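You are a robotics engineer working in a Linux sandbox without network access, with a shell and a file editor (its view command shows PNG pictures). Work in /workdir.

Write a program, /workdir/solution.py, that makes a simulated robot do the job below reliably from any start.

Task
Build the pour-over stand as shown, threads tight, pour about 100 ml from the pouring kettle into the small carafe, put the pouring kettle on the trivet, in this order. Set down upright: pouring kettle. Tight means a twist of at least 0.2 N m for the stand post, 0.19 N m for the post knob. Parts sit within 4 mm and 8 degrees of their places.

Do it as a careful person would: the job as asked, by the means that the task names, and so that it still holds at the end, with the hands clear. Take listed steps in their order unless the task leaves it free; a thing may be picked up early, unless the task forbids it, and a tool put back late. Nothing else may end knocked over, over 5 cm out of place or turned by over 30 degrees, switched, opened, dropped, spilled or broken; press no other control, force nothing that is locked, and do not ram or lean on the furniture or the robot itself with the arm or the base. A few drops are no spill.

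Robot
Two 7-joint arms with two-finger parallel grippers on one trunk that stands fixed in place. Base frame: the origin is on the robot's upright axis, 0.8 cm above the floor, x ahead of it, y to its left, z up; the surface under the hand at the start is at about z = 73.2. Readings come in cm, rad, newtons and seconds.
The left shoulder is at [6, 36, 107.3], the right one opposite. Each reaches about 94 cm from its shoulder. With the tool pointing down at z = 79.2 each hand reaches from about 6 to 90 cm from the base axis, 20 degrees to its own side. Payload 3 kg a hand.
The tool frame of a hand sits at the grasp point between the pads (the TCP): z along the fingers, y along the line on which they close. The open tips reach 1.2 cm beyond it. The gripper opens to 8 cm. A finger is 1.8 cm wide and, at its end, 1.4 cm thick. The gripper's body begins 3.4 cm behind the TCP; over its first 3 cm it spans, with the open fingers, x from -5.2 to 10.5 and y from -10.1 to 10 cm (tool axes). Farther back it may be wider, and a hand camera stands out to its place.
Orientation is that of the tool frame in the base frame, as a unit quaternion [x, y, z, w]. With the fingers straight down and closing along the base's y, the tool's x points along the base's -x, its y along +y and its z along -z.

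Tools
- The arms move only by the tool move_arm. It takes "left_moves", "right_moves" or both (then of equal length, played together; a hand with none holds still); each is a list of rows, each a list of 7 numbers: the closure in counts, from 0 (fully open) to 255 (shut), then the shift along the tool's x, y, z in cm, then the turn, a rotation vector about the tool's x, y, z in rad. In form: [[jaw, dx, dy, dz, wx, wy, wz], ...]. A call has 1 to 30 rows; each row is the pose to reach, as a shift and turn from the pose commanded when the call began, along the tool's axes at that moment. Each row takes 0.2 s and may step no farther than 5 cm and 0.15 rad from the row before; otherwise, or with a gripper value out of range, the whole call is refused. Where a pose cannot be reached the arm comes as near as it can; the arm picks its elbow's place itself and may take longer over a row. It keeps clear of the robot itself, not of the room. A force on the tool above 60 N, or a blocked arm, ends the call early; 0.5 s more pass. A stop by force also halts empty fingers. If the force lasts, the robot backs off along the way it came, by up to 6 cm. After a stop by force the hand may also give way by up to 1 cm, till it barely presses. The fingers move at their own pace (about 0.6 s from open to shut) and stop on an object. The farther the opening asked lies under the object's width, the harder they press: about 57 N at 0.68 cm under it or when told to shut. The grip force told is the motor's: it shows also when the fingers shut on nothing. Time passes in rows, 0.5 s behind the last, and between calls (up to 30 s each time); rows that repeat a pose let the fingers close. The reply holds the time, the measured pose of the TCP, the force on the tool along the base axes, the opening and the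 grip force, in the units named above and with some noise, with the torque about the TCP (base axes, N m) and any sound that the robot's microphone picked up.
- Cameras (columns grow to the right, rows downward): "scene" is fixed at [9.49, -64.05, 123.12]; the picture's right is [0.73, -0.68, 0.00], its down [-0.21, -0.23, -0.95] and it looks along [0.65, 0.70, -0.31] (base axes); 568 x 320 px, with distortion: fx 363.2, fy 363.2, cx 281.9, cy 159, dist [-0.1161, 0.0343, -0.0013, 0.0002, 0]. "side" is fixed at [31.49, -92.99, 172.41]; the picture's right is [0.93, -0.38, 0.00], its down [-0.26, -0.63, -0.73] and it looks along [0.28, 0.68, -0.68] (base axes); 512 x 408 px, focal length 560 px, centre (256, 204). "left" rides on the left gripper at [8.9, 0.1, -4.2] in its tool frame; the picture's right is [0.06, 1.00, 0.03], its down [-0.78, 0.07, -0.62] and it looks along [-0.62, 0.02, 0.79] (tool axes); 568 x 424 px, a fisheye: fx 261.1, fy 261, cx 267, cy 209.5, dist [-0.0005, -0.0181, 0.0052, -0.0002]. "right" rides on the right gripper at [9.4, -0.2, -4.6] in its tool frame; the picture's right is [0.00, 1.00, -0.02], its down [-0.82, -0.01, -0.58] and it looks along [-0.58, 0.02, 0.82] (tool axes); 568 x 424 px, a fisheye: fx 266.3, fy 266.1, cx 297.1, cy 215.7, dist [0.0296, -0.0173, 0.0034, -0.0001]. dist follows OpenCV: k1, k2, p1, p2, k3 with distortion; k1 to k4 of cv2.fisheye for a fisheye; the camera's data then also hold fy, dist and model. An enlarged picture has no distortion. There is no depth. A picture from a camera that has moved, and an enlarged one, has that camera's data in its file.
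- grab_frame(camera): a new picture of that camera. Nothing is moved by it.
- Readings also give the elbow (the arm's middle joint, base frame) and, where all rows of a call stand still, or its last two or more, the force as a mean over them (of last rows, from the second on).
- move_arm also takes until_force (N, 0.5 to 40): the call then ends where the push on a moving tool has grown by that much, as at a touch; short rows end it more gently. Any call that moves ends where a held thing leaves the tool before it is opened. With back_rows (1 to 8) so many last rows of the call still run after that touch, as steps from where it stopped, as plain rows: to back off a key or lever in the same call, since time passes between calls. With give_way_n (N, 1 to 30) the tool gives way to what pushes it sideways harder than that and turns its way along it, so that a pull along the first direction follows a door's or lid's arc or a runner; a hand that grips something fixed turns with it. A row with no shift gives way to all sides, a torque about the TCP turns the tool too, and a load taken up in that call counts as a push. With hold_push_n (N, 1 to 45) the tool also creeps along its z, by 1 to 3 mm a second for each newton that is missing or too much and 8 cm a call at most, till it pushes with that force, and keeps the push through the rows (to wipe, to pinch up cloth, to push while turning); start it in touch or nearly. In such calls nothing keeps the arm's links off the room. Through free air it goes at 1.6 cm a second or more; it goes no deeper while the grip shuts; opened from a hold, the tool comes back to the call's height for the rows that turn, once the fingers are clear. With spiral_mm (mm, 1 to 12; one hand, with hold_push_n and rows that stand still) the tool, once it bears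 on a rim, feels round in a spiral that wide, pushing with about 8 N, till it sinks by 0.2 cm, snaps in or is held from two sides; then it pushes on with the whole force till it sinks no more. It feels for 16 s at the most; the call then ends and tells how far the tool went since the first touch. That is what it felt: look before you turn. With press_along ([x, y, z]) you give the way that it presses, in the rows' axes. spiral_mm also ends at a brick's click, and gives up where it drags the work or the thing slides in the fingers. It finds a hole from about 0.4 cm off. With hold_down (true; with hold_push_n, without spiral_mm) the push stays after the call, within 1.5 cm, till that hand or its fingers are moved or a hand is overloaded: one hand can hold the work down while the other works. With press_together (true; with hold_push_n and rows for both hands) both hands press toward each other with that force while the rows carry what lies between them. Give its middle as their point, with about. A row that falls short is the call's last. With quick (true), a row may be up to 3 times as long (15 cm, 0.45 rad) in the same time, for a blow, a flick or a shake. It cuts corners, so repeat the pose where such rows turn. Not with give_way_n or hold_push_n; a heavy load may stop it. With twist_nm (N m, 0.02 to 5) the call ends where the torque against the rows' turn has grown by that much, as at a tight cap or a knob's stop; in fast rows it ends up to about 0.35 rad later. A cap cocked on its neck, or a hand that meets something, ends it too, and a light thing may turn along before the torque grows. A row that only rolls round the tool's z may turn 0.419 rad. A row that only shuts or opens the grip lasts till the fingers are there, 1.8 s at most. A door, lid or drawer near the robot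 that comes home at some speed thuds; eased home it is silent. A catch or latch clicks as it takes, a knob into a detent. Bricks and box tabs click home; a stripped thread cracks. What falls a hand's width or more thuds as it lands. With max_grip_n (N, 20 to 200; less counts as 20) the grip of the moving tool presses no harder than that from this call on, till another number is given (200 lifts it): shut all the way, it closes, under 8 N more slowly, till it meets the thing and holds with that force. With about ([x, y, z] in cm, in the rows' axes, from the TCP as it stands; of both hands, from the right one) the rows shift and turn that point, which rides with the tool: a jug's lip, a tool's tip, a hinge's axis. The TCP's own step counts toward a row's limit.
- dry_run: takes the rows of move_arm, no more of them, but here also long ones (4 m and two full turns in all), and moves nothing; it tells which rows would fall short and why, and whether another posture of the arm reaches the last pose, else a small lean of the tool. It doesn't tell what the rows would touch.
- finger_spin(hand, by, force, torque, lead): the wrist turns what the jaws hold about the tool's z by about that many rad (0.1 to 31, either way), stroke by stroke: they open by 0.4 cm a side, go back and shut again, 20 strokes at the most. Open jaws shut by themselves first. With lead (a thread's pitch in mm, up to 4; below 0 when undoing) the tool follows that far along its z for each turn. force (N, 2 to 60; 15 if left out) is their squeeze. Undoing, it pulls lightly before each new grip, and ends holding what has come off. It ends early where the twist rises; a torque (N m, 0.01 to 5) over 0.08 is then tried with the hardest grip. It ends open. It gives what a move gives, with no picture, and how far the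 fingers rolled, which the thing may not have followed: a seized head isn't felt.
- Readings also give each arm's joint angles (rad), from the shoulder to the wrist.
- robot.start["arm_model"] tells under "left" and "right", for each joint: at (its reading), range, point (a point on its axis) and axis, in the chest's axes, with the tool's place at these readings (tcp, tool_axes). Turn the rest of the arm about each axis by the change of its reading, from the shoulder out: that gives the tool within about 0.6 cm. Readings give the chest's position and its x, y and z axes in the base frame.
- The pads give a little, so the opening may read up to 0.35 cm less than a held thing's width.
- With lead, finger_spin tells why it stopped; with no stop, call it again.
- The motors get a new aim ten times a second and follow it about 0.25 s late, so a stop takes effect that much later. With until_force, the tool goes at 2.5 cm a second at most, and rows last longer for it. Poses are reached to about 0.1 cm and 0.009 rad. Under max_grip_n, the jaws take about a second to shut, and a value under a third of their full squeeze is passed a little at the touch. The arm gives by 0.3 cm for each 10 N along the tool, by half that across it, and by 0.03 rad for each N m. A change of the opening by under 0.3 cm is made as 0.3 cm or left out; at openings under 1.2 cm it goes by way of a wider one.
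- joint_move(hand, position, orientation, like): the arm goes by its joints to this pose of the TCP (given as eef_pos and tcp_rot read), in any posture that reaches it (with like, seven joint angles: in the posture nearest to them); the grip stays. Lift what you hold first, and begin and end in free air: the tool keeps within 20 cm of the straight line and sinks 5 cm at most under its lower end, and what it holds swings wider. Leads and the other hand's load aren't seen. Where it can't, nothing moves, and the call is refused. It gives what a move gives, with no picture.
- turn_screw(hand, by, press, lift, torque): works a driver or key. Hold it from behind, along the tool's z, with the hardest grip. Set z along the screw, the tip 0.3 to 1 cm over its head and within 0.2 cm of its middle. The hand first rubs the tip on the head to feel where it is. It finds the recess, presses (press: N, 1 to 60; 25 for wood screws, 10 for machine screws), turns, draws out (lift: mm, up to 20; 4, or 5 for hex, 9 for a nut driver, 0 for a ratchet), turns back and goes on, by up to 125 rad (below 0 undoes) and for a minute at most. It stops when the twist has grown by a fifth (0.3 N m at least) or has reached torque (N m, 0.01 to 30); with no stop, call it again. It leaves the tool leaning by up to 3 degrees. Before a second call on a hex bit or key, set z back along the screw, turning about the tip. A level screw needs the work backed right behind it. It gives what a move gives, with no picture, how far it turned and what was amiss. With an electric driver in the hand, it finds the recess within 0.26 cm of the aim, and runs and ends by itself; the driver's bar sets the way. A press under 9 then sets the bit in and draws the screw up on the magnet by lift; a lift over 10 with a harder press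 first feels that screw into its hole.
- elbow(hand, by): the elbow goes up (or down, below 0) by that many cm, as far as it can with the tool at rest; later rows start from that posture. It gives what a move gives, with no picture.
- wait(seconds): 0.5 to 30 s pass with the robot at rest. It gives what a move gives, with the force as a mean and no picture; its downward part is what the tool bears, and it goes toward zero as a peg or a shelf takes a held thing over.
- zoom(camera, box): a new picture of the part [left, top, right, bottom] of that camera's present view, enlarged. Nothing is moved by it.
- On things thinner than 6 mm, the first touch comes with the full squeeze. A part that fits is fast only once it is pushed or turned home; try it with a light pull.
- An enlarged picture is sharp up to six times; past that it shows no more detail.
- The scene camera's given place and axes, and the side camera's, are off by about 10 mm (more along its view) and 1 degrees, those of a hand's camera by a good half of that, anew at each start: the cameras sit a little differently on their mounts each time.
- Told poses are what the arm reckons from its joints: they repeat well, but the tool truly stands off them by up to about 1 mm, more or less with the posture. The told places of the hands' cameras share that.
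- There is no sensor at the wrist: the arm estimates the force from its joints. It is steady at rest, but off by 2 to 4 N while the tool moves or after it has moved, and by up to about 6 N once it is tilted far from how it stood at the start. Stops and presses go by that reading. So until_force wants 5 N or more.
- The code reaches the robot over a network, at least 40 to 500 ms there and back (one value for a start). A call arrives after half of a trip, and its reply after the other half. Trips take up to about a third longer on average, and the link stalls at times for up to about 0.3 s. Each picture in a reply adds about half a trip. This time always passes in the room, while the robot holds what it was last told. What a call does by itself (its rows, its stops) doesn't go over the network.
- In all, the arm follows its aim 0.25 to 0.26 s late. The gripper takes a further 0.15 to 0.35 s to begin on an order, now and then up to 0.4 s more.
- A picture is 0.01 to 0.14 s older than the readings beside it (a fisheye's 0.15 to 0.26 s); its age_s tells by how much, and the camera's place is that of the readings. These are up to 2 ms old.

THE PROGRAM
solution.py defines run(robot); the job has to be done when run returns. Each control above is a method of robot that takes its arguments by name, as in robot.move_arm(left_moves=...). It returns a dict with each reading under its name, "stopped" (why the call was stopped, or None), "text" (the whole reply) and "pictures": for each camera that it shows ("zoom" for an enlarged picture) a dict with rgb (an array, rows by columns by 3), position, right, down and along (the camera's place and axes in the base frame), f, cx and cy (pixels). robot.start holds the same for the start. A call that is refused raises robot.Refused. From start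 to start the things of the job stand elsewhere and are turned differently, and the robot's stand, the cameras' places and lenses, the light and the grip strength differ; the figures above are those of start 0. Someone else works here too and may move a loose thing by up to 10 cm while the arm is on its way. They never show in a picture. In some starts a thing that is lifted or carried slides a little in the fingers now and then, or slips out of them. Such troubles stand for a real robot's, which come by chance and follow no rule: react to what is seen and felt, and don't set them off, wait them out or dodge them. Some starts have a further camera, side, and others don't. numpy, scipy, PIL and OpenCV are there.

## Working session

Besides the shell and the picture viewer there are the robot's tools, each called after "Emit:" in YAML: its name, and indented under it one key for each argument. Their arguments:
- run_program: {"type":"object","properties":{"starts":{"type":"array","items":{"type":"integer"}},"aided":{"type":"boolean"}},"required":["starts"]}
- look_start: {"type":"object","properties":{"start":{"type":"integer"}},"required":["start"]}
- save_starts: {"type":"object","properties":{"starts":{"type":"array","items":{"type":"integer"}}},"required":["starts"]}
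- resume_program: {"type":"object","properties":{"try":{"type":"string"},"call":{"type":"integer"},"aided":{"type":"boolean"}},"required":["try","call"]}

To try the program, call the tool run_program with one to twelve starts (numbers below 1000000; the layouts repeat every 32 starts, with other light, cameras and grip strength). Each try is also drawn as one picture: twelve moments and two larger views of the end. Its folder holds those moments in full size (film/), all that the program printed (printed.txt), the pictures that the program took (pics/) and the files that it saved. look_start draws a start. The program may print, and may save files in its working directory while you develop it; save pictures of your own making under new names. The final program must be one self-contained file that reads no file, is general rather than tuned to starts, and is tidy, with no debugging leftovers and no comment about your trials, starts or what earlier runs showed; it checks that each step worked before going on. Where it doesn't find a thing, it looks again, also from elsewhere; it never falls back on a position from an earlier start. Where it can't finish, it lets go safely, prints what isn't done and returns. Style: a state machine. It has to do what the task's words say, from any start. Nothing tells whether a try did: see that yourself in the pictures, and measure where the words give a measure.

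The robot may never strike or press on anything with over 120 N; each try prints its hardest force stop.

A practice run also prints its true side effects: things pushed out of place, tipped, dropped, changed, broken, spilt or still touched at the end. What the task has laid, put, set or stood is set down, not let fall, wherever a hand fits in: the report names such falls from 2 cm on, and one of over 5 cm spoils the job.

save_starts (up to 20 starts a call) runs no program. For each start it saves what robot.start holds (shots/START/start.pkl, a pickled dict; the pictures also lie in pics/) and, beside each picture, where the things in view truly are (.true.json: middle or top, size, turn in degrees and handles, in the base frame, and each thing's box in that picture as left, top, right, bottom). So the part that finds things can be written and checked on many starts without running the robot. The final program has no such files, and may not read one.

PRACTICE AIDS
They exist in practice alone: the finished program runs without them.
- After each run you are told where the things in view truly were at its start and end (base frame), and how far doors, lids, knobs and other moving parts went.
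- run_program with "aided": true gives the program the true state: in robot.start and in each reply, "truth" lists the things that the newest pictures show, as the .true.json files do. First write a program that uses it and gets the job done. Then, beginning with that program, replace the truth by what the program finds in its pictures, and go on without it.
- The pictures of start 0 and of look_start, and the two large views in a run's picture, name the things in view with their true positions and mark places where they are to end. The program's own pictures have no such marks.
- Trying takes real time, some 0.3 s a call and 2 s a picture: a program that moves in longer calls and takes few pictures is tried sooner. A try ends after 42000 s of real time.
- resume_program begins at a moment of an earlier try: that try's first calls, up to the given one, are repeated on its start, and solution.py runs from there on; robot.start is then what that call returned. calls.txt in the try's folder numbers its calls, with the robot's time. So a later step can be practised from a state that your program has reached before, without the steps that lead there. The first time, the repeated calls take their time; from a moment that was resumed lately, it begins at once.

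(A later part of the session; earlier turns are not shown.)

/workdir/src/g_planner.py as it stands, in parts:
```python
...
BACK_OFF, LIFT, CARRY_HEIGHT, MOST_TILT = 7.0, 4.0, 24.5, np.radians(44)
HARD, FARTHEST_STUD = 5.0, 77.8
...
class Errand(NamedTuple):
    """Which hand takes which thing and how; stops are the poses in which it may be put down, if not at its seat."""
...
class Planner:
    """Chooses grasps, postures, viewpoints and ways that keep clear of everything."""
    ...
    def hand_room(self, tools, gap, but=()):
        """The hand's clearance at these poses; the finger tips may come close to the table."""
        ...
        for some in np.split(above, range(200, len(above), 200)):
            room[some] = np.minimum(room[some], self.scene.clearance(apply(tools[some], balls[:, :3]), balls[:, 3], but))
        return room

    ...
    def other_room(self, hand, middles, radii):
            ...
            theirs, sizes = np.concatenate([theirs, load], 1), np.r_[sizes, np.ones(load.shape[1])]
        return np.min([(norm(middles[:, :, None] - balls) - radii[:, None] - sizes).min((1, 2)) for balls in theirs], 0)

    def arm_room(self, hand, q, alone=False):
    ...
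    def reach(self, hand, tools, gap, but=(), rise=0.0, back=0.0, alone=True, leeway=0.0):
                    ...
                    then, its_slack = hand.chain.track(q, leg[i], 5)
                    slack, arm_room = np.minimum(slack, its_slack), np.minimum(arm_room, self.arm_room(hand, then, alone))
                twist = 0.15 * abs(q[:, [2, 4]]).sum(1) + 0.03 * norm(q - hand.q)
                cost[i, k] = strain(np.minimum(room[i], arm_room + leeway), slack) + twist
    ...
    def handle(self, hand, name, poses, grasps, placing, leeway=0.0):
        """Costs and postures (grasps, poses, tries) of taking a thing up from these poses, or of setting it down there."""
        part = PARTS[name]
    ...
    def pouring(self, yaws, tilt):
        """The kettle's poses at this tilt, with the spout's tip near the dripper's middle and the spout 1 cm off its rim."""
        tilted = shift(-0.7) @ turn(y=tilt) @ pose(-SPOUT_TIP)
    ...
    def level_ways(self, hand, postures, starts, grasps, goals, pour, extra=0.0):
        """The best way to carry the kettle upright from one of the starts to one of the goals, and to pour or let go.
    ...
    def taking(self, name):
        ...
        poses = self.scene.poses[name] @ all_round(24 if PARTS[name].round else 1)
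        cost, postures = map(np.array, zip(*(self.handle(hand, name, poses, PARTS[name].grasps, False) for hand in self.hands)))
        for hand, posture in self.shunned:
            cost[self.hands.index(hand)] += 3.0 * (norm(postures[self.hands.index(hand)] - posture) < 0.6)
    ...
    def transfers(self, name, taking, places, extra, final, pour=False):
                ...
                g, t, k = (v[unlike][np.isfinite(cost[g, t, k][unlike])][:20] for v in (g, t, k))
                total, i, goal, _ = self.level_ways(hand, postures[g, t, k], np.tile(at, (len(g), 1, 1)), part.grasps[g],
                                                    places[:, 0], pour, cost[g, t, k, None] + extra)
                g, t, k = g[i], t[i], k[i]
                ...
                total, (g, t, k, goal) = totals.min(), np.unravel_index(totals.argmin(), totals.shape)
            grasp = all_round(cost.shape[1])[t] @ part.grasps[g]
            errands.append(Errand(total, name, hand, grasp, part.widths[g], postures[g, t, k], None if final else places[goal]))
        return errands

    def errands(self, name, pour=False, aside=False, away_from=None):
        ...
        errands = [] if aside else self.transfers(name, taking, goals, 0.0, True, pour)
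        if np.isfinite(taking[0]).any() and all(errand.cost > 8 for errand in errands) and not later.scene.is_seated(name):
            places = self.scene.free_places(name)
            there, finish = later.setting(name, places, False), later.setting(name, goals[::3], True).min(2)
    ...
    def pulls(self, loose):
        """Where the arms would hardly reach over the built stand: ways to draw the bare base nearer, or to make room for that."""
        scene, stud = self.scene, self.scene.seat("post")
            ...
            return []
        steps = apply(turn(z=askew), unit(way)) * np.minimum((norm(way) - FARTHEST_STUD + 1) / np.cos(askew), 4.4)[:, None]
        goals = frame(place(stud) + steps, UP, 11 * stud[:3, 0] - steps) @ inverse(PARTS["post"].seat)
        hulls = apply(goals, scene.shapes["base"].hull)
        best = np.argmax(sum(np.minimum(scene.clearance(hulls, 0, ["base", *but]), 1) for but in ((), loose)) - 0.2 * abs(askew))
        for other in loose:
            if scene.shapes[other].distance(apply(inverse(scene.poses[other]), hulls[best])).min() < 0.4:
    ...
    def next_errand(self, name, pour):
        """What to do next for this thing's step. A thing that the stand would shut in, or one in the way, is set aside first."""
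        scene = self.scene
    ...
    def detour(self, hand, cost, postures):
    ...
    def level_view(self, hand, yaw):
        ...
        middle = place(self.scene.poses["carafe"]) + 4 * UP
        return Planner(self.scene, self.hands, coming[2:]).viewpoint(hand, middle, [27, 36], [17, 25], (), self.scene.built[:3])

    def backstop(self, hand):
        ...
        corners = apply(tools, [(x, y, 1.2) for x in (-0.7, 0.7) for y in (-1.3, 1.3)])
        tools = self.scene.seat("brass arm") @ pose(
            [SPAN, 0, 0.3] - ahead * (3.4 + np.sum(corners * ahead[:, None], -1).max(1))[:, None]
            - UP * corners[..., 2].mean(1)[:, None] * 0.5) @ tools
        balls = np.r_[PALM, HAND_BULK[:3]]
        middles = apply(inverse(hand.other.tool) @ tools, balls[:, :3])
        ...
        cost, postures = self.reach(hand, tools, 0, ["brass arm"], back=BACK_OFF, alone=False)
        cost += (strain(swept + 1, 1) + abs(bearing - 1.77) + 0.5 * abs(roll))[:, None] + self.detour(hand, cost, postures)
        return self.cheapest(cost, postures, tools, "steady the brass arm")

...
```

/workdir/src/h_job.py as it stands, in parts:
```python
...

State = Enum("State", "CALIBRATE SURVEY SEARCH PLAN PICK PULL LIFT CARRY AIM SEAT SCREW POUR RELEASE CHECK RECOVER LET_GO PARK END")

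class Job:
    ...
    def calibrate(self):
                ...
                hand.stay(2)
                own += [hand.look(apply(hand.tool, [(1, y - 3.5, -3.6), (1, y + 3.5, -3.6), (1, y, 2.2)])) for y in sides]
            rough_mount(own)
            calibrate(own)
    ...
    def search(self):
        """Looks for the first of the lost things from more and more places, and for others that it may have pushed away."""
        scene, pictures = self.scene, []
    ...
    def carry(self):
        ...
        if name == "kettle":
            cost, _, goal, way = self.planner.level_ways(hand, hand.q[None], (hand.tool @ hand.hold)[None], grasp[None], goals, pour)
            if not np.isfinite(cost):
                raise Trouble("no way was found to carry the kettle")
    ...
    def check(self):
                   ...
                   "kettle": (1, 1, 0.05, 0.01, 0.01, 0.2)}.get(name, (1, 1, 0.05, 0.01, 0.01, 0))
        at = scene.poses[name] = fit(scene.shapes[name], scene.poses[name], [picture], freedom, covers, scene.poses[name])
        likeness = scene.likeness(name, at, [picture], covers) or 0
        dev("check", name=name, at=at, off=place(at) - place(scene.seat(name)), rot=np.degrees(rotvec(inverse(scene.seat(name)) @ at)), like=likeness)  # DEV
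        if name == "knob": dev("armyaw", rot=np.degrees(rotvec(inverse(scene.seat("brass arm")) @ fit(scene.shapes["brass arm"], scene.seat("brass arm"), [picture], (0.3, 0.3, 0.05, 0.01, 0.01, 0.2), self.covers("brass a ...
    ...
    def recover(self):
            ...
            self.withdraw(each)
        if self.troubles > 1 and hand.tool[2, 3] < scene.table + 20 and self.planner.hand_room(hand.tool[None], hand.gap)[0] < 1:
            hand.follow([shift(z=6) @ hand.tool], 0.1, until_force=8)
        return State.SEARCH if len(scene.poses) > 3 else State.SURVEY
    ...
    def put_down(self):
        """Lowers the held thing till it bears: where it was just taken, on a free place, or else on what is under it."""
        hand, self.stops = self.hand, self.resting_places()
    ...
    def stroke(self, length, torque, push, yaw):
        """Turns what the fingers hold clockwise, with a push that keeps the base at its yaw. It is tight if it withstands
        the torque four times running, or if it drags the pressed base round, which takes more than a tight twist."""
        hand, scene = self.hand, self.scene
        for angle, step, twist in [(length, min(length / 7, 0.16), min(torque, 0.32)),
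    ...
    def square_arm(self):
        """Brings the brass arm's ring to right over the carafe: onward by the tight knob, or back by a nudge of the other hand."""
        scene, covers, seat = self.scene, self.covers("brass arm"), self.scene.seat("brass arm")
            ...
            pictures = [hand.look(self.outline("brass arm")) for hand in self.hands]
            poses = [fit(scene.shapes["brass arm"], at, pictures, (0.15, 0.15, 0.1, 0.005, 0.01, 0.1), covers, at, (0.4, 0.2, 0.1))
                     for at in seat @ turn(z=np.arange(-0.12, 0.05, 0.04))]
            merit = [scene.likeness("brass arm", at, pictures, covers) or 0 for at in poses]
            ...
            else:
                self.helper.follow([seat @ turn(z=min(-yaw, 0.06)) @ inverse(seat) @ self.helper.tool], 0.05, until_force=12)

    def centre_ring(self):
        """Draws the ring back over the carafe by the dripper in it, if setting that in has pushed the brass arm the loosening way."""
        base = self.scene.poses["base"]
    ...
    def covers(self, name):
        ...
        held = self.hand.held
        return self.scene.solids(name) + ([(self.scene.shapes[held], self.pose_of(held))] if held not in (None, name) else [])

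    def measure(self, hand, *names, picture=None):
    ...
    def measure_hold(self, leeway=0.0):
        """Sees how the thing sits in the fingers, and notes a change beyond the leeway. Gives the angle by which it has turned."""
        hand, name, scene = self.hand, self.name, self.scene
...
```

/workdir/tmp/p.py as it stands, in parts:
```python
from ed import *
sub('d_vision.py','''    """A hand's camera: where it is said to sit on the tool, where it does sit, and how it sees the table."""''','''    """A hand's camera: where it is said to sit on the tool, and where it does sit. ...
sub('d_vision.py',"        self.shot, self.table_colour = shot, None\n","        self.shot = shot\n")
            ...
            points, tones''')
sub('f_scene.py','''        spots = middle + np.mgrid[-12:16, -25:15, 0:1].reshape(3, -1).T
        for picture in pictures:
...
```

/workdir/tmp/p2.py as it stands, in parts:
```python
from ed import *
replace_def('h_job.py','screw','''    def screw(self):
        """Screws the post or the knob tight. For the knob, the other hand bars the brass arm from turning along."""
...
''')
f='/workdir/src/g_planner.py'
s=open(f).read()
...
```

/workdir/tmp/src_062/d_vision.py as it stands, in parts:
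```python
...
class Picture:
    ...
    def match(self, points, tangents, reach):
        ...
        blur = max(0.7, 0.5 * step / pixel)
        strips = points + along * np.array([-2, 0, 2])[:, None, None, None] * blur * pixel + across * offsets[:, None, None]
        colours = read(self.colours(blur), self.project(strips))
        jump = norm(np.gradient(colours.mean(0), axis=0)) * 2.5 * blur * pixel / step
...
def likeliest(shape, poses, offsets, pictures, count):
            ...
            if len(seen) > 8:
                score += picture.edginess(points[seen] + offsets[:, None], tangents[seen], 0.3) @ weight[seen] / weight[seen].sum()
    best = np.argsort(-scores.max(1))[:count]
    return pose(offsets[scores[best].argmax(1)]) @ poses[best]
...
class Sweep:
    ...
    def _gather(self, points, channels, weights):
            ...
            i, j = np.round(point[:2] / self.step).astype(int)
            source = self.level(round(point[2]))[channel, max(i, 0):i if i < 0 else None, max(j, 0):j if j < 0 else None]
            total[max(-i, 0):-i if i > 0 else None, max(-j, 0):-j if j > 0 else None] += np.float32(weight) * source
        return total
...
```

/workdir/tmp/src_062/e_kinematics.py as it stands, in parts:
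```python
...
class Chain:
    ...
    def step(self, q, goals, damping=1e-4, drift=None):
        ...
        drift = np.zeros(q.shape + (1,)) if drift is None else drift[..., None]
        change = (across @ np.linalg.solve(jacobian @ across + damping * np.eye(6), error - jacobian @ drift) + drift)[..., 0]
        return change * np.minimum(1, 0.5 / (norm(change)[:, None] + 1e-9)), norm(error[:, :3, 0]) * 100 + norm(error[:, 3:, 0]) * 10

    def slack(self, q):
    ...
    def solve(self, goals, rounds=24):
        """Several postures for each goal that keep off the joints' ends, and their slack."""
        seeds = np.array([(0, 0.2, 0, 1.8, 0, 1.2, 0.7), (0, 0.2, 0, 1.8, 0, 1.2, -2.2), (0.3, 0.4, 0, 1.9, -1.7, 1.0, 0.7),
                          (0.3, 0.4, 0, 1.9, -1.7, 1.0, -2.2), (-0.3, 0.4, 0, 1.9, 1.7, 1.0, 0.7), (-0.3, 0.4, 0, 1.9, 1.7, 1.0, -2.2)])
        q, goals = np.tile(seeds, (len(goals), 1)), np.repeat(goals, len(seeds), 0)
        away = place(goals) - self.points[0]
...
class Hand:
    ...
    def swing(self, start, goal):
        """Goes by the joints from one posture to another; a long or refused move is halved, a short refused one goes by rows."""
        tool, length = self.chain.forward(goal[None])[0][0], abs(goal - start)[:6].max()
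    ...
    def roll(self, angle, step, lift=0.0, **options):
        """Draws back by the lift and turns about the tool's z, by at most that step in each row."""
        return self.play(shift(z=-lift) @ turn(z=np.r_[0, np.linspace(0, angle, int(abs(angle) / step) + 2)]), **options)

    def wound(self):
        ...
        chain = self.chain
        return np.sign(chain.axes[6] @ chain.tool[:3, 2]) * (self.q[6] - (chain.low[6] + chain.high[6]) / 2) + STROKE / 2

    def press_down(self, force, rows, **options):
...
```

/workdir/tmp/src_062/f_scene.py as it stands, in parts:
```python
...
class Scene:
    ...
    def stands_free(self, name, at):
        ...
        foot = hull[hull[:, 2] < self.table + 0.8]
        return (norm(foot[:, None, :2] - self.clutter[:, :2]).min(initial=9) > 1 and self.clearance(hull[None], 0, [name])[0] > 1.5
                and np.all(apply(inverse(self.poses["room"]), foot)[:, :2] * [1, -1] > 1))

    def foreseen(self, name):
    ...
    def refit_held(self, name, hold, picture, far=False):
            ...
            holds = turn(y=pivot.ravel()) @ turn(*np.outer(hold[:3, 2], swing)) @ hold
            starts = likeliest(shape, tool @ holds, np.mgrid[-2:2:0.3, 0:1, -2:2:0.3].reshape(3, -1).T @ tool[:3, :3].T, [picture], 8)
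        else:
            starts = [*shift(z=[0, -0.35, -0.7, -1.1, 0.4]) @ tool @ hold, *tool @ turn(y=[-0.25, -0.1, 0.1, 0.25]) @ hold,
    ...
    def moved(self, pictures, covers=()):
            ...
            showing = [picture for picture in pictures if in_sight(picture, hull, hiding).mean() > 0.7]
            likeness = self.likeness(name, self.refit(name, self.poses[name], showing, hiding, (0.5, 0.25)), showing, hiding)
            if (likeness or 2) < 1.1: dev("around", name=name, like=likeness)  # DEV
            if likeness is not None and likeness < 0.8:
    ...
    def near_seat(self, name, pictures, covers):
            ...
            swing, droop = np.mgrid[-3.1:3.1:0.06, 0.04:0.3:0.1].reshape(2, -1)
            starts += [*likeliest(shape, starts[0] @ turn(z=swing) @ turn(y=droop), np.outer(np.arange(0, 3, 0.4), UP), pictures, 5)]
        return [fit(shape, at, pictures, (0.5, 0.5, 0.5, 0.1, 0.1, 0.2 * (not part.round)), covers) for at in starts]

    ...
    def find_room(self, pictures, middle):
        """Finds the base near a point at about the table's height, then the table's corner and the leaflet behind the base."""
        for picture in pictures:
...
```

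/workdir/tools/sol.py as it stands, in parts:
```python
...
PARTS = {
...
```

```bash
cd /workdir && cp -r src tmp/src_066 && PYTHONPATH=tools python - <<'EOF'
from ed import *
R=[
('d_vision.py','''        strips = points + along * np.array([-2, 0, 2])[:, None, None, None] * blur * pixel + across * offsets[:, None, None]
''','''        lanes = np.array([-2, 0, 2])[:, None, None, None]
        strips = points + along * lanes * blur * pixel + across * offsets[:, None, None]
'''),
('d_vision.py','''                score += picture.edginess(points[seen] + offsets[:, None], tangents[seen], 0.3) @ weight[seen] / weight[seen].sum()
''','''                edginess = picture.edginess(points[seen] + offsets[:, None], tangents[seen], 0.3)
                score += edginess @ weight[seen] / weight[seen].sum()
'''),
('d_vision.py','''            source = self.level(round(point[2]))[channel, max(i, 0):i if i < 0 else None, max(j, 0):j if j < 0 else None]
''','''            layer = self.level(round(point[2]))[channel]
            source = layer[max(i, 0):i if i < 0 else None, max(j, 0):j if j < 0 else None]
'''),
('e_kinematics.py','''        change = (across @ np.linalg.solve(jacobian @ across + damping * np.eye(6), error - jacobian @ drift) + drift)[..., 0]
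        return change * np.minimum(1, 0.5 / (norm(change)[:, None] + 1e-9)), norm(error[:, :3, 0]) * 100 + norm(error[:, 3:, 0]) * 10
''','''        pull = np.linalg.solve(jacobian @ across + damping * np.eye(6), error - jacobian @ drift)
        change, miss = (across @ pull + drift)[..., 0], norm(error[:, :3, 0]) * 100 + norm(error[:, 3:, 0]) * 10
        return change * np.minimum(1, 0.5 / (norm(change)[:, None] + 1e-9)), miss
'''),
('e_kinematics.py','''        seeds = np.array([(0, 0.2, 0, 1.8, 0, 1.2, 0.7), (0, 0.2, 0, 1.8, 0, 1.2, -2.2), (0.3, 0.4, 0, 1.9, -1.7, 1.0, 0.7),
                          (0.3, 0.4, 0, 1.9, -1.7, 1.0, -2.2), (-0.3, 0.4, 0, 1.9, 1.7, 1.0, 0.7), (-0.3, 0.4, 0, 1.9, 1.7, 1.0, -2.2)])
''','''        arms = (0, 0.2, 0, 1.8, 0, 1.2), (0.3, 0.4, 0, 1.9, -1.7, 1.0), (-0.3, 0.4, 0, 1.9, 1.7, 1.0)
        seeds = np.array([(*arm, wrist) for arm in arms for wrist in (0.7, -2.2)])
'''),
('e_kinematics.py','''"""Goes by the joints from one posture to another; a long or refused move is halved, a short refused one goes by rows."""''','''"""Goes by the joints between postures. A long or refused move is halved, and at last made by rows."""'''),
('e_kinematics.py','''        return self.play(shift(z=-lift) @ turn(z=np.r_[0, np.linspace(0, angle, int(abs(angle) / step) + 2)]), **options)
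''','''        angles = np.r_[0, np.linspace(0, angle, int(abs(angle) / step) + 2)]
        return self.play(shift(z=-lift) @ turn(z=angles), **options)
'''),
('e_kinematics.py','''        return np.sign(chain.axes[6] @ chain.tool[:3, 2]) * (self.q[6] - (chain.low[6] + chain.high[6]) / 2) + STROKE / 2
''','''        sense = np.sign(chain.axes[6] @ chain.tool[:3, 2])
        return sense * (self.q[6] - (chain.low[6] + chain.high[6]) / 2) + STROKE / 2
'''),
('f_scene.py','''        return (norm(foot[:, None, :2] - self.clutter[:, :2]).min(initial=9) > 1 and self.clearance(hull[None], 0, [name])[0] > 1.5
''','''        return (norm(foot[:, None, :2] - self.clutter[:, :2]).min(initial=9) > 1
                and self.clearance(hull[None], 0, [name])[0] > 1.5
'''),
('f_scene.py','''            starts = likeliest(shape, tool @ holds, np.mgrid[-2:2:0.3, 0:1, -2:2:0.3].reshape(3, -1).T @ tool[:3, :3].T, [picture], 8)
''','''            slides = np.mgrid[-2:2:0.3, 0:1, -2:2:0.3].reshape(3, -1).T @ tool[:3, :3].T
            starts = likeliest(shape, tool @ holds, slides, [picture], 8)
'''),
('f_scene.py','''            likeness = self.likeness(name, self.refit(name, self.poses[name], showing, hiding, (0.5, 0.25)), showing, hiding)
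''','''            at = self.refit(name, self.poses[name], showing, hiding, (0.5, 0.25))
            likeness = self.likeness(name, at, showing, hiding)
'''),
('f_scene.py','''            starts += [*likeliest(shape, starts[0] @ turn(z=swing) @ turn(y=droop), np.outer(np.arange(0, 3, 0.4), UP), pictures, 5)]
''','''            heights = np.outer(np.arange(0, 3, 0.4), UP)
            starts += [*likeliest(shape, starts[0] @ turn(z=swing) @ turn(y=droop), heights, pictures, 5)]
'''),
('f_scene.py','''"""Finds the base near a point at about the table's height, then the table's corner and the leaflet behind the base."""''','''"""Finds the base near a point at about the table's height, then the table's corner and the leaflet."""'''),
('g_planner.py','''            room[some] = np.minimum(room[some], self.scene.clearance(apply(tools[some], balls[:, :3]), balls[:, 3], but))
''','''            clearance = self.scene.clearance(apply(tools[some], balls[:, :3]), balls[:, 3], but)
            room[some] = np.minimum(room[some], clearance)
'''),
('g_planner.py','''                    slack, arm_room = np.minimum(slack, its_slack), np.minimum(arm_room, self.arm_room(hand, then, alone))
''','''                    slack = np.minimum(slack, its_slack)
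                    arm_room = np.minimum(arm_room, self.arm_room(hand, then, alone))
'''),
('g_planner.py','of taking a thing up from these poses, or of setting it down there."""','of taking a thing up from these poses, or of placing it there."""'),
('g_planner.py','''with the spout's tip near the dripper's middle and the spout 1 cm off its rim."""''','''with the spout 1 cm off the dripper's rim and its tip near the middle."""'''),
('g_planner.py','''        cost, postures = map(np.array, zip(*(self.handle(hand, name, poses, PARTS[name].grasps, False) for hand in self.hands)))
''','''        tries = [self.handle(hand, name, poses, PARTS[name].grasps, False) for hand in self.hands]
        cost, postures = map(np.array, zip(*tries))
'''),
('g_planner.py','''np.tile(at, (len(g), 1, 1)), part.grasps[g],
                                                    places[:, 0]''','''np.tile(at, (len(g), 1, 1)),
                                                    part.grasps[g], places[:, 0]'''),
('g_planner.py','''            grasp = all_round(cost.shape[1])[t] @ part.grasps[g]
            errands.append(Errand(total, name, hand, grasp, part.widths[g], postures[g, t, k], None if final else places[goal]))
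''','''            grasp, stops = all_round(cost.shape[1])[t] @ part.grasps[g], None if final else places[goal]
            errands.append(Errand(total, name, hand, grasp, part.widths[g], postures[g, t, k], stops))
'''),
('g_planner.py','''        if np.isfinite(taking[0]).any() and all(errand.cost > 8 for errand in errands) and not later.scene.is_seated(name):
''','''        all_hard = all(errand.cost > 8 for errand in errands)
        if all_hard and np.isfinite(taking[0]).any() and not later.scene.is_seated(name):
'''),
('g_planner.py','''"""Where the arms would hardly reach over the built stand: ways to draw the bare base nearer, or to make room for that."""''','''"""If the stand's top would be out of reach: ways to draw the bare base nearer, or to make room for that."""'''),
('g_planner.py','''        steps = apply(turn(z=askew), unit(way)) * np.minimum((norm(way) - FARTHEST_STUD + 1) / np.cos(askew), 4.4)[:, None]
''','''        lengths = np.minimum((norm(way) - FARTHEST_STUD + 1) / np.cos(askew), 4.4)
        steps = apply(turn(z=askew), unit(way)) * lengths[:, None]
'''),
('g_planner.py','''        best = np.argmax(sum(np.minimum(scene.clearance(hulls, 0, ["base", *but]), 1) for but in ((), loose)) - 0.2 * abs(askew))
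''','''        room = sum(np.minimum(scene.clearance(hulls, 0, ["base", *but]), 1) for but in ((), loose))
        best = np.argmax(room - 0.2 * abs(askew))
'''),
('g_planner.py','''"""What to do next for this thing's step. A thing that the stand would shut in, or one in the way, is set aside first."""''','''"""What to do next for this thing. What is in the way, or would be shut in by the stand, goes aside first."""'''),
('g_planner.py','''        return Planner(self.scene, self.hands, coming[2:]).viewpoint(hand, middle, [27, 36], [17, 25], (), self.scene.built[:3])
''','''        planner = Planner(self.scene, self.hands, coming[2:])
        return planner.viewpoint(hand, middle, [27, 36], [17, 25], (), self.scene.built[:3])
'''),
('g_planner.py','''[:, None] + self.detour(hand, cost, postures)
        return self.cheapest(cost, postures, tools, "steady''','''[:, None]
        return self.cheapest(cost + self.detour(hand, cost, postures), postures, tools, "steady'''),
('h_job.py','''State = Enum("State", "CALIBRATE SURVEY SEARCH PLAN PICK PULL LIFT CARRY AIM SEAT SCREW POUR RELEASE CHECK RECOVER LET_GO PARK END")''','''State = Enum("State", "CALIBRATE SURVEY SEARCH PLAN PICK PULL LIFT CARRY AIM SEAT SCREW POUR RELEASE CHECK "
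                      "RECOVER LET_GO PARK END")'''),
('h_job.py','''                own += [hand.look(apply(hand.tool, [(1, y - 3.5, -3.6), (1, y + 3.5, -3.6), (1, y, 2.2)])) for y in sides]
''','''                for y in sides:
                    own.append(hand.look(apply(hand.tool, [(1, y - 3.5, -3.6), (1, y + 3.5, -3.6), (1, y, 2.2)])))
'''),
('h_job.py','''"""Looks for the first of the lost things from more and more places, and for others that it may have pushed away."""''','''"""Looks for the first lost thing from more and more places, and for others that it may have pushed away."""'''),
('h_job.py','''            cost, _, goal, way = self.planner.level_ways(hand, hand.q[None], (hand.tool @ hand.hold)[None], grasp[None], goals, pour)
''','''            at = self.pose_of(name)
            cost, _, goal, way = self.planner.level_ways(hand, hand.q[None], at[None], grasp[None], goals, pour)
'''),
('h_job.py','''        at = scene.poses[name] = fit(scene.shapes[name], scene.poses[name], [picture], freedom, covers, scene.poses[name])
        likeness = scene.likeness(name, at, [picture], covers) or 0
''','''        at = fit(scene.shapes[name], scene.poses[name], [picture], freedom, covers, scene.poses[name])
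        scene.poses[name], likeness = at, scene.likeness(name, at, [picture], covers) or 0
'''),
('h_job.py','''        if self.troubles > 1 and hand.tool[2, 3] < scene.table + 20 and self.planner.hand_room(hand.tool[None], hand.gap)[0] < 1:
''','''        hemmed_in = hand.tool[2, 3] < scene.table + 20 and self.planner.hand_room(hand.tool[None], hand.gap)[0] < 1
        if hemmed_in and self.troubles > 1:
'''),
('h_job.py','where it was just taken, on a free place, or else on what is under it.','where it was taken, on a free place, or else on what is under it.'),
('h_job.py','''at its yaw. It is tight if it withstands
        the torque four times running, or if it drags the pressed base round, which takes more than a tight twist."""''','''at its yaw.
        It is tight if it withstands the torque four times running, or if it drags the pressed base round,
        which takes more than a tight twist."""'''),
('h_job.py','''"""Brings the brass arm's ring to right over the carafe: onward by the tight knob, or back by a nudge of the other hand."""''','''"""Brings the ring to right over the carafe: onward by the tight knob, or back by the other hand's nudge."""'''),
('h_job.py','''            poses = [fit(scene.shapes["brass arm"], at, pictures, (0.15, 0.15, 0.1, 0.005, 0.01, 0.1), covers, at, (0.4, 0.2, 0.1))
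''','''            poses = [fit(scene.shapes["brass arm"], at, pictures, freedom, covers, at, (0.4, 0.2, 0.1))
'''),
('h_job.py','''self.scene.seat("brass arm")
        for _ in range(3):
''','''self.scene.seat("brass arm")
        freedom = (0.15, 0.15, 0.1, 0.005, 0.01, 0.1)
        for _ in range(3):
'''),
('h_job.py','''                self.helper.follow([seat @ turn(z=min(-yaw, 0.06)) @ inverse(seat) @ self.helper.tool], 0.05, until_force=12)
''','''                nudge = seat @ turn(z=min(-yaw, 0.06)) @ inverse(seat)
                self.helper.follow([nudge @ self.helper.tool], 0.05, until_force=12)
'''),
('h_job.py','''if setting that in has pushed the brass arm the loosening way."""''','''if it has been pushed the loosening way."""'''),
('h_job.py','''        return self.scene.solids(name) + ([(self.scene.shapes[held], self.pose_of(held))] if held not in (None, name) else [])
''','''        load = [] if held in (None, name) else [(self.scene.shapes[held], self.pose_of(held))]
        return self.scene.solids(name) + load
'''),
('h_job.py','''"""Sees how the thing sits in the fingers, and notes a change beyond the leeway. Gives the angle by which it has turned."""''','''"""Sees how the thing sits in the fingers and notes a change beyond the leeway. Gives how far it has turned."""'''),
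]
for f,a,b in R: sub(f,a,b)
EOF
cat > tools/wrap.py <<'EOF'
"""wraps lines over 120 columns in src/[a-h]"""
import glob,tokenize,io,ast
for f in sorted(glob.glob('/workdir/src/[a-h]_*.py')):
    s=open(f).read(); before=ast.dump(ast.parse(s)); skip=set()
    while True:
        L=s.split('\n'); n=next((i for i,l in enumerate(L) if len(l)>120 and '# DEV' not in l and l not in skip),None)
        if n is None: break
        l=L[n]; stack=[]; cands=[]; prev=None; new=None
        for t in tokenize.generate_tokens(io.StringIO(s).readline):
            if t.start[0]>n+1: break
            if t.start[0]==n+1:
                if t.type==tokenize.COMMENT: new=[' '*(len(l)-len(l.lstrip()))+t.string,l[:t.start[1]].rstrip()]
                elif stack and prev.start[0]==n+1:
                    kind=0 if t.string=='for' else 1 if prev.string==',' else 2 if t.string in('and','or','if') else 3 if t.string in '+@*' and t.string and l[t.end[1]]==' ' else None
                    head,tail=l[:t.start[1]].rstrip(),' '*stack[-1]+l[t.start[1]:]
                    if kind is not None and len(head)<=120 and len(tail)<=120 and tail.strip(): cands.append(((len(stack),kind,-len(head)),[head,tail]))
            if t.type==tokenize.OP and t.string in '([{': stack.append(t.end[1])
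            if t.type==tokenize.OP and t.string in ')]}': stack.pop()
            prev=t
        new=new or (min(cands)[1] if cands else None)
        if not new: print('LEFT',f,n+1,l); skip.add(l); continue
        print(new[0][-50:]+' ⏎ '+new[1].strip()[:70]); L[n:n+1]=new; s='\n'.join(L)
    assert ast.dump(ast.parse(s))==before
    open(f,'w').write(s)
EOF
python tools/wrap.py; python tools/lint.py
```

```text
2), (0, 21, 0.2)], [(0, 21, 0.2), (14, 21, 26.4)], ⏎ [(0, -21, 0.2), (14, -21, 26.4)],
), (2.8, 1.4), (2.6, PAD_FLOOR), (0, PAD_FLOOR)]), ⏎ WARM),
(3.33, 2.5), (3.34, 4.6), (3.0, 5.8), (2.47, 7.4), ⏎ (2.02, 9),
P), (0.62, HUB_TOP), (0.56, 0)], sides=32), WARM), ⏎ fine=0.15),
 1.72), (0.6, 1.86), (0, 1.9)], sides=32), BLACK), ⏎ fine=0.1),
, -0.05, -0.3) * ramp(red - table[1], -0.05, 0.05) ⏎ * ramp(yellow / table[2], 0.25, 0.45),
s[seen] + 0.7 * unit(picture.eye - points[seen])), ⏎ apply(back, picture.eye))
rid[i, j] - p) > 2 or abs(wrap(yaws[k] - y)) > 0.6 ⏎ for p, y in found):
r, floor = (read(colours, picture.project(points)) ⏎ for points in (arcs - 0.11 * UP, arcs + 0.11 * UP, disc))
 int((b - a - 2 * radius) / (1.3 * radius) + 1.9)) ⏎ for a, b in zip(low, high)]
e([filled((-0.9, 0, -0.9), (0.9, 1.43, 1.2), 0.5), ⏎ filled((-1.05, 1.0, -3.4), (1.05, 2.55, -1.0), 0.75)])
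(0, 0, -14, 5.5), (0, 0, -7, 5), (0, -6, -7, 4.7), ⏎ (0, 6, -7, 4.7),
t, swing = np.meshgrid(np.arange(-1.2, 1.2, 0.07), ⏎ [0] if PARTS[name].round else np.linspace(-0.4, 0.4, 11))
hift(z=[0, -0.35, -0.7, -1.1, 0.4]) @ tool @ hold, ⏎ *tool @ turn(y=[-0.25, -0.1, 0.1, 0.25]) @ hold,
2, 0.01, 0.04, 0.03), (), tool, (0.3, 0.15, 0.08)) ⏎ for start in starts]
ture], ()) or 0) * (1 - 0.03 * min(np.sqrt(k), 3)) ⏎ for k, at in enumerate(poses)]
 at, pictures, (3, 3, name == "base", 0, 0, 0.15), ⏎ reaches=(1.8, 0.9, 0.5, 0.3))
0.8, 1.1).find(self.shapes[name], np.eye(4), yaws, ⏎ 4)
self.poses[name], pictures, (1, 1, 0, 0, 0, 0.03), ⏎ reaches=(1, 0.5))
EIGHT - (end @ inverse(grasps[s]))[:, 2, 3]) @ end ⏎ for end in (first, last)]
room("kettle", loads[:len(way) - 4 * pour]).min(), ⏎ self.arm_room(hand, q[i], True).min(),
d, hand.q + (postures[possible] - hand.q) * share) ⏎ for share in (0.3, 0.5, 0.7, 0.85)]
    base = max(scene.poses["base"] @ all_round(2), ⏎ key=lambda at: scene.likeness("base", at, pictures[1::2], ()) or 0)
     # the feeling has tilted or dragged the stand ⏎ if part.thread and norm(aside := self.off_goal() * [1, 1, 0]) > 0.5:
            # a tight post may take the base along ⏎ most = max(to_go - 2.1, 0.22) if name == "post" and to_go > 0.3 else S
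   # the water runs on for a while after each step ⏎ looks = (looks + 1) % 4 if 0 < self.poured < WANTED_ML + 18 else 0
rd * other.chain.axes[0, 2], -0.5, 0, 1.8, 0, 1.7, ⏎ np.clip(other.q[6], -2, 0.5)])
, [picture], covers, wide + (0.8, 0.4, 0.2, 0.12)) ⏎ for wide in ((), (2, 1.2))]
2134 lines
unused: ['_', '__post_init__', 'aim', 'check', 'let_go', 'park', 'pick', 'plan', 'screw', 'survey']
  local likeliest {'score'}
  local contour {'eye'}
  local patches {'eye'}
lines >120: 0 >130: 0 max 120
dev words: []
```

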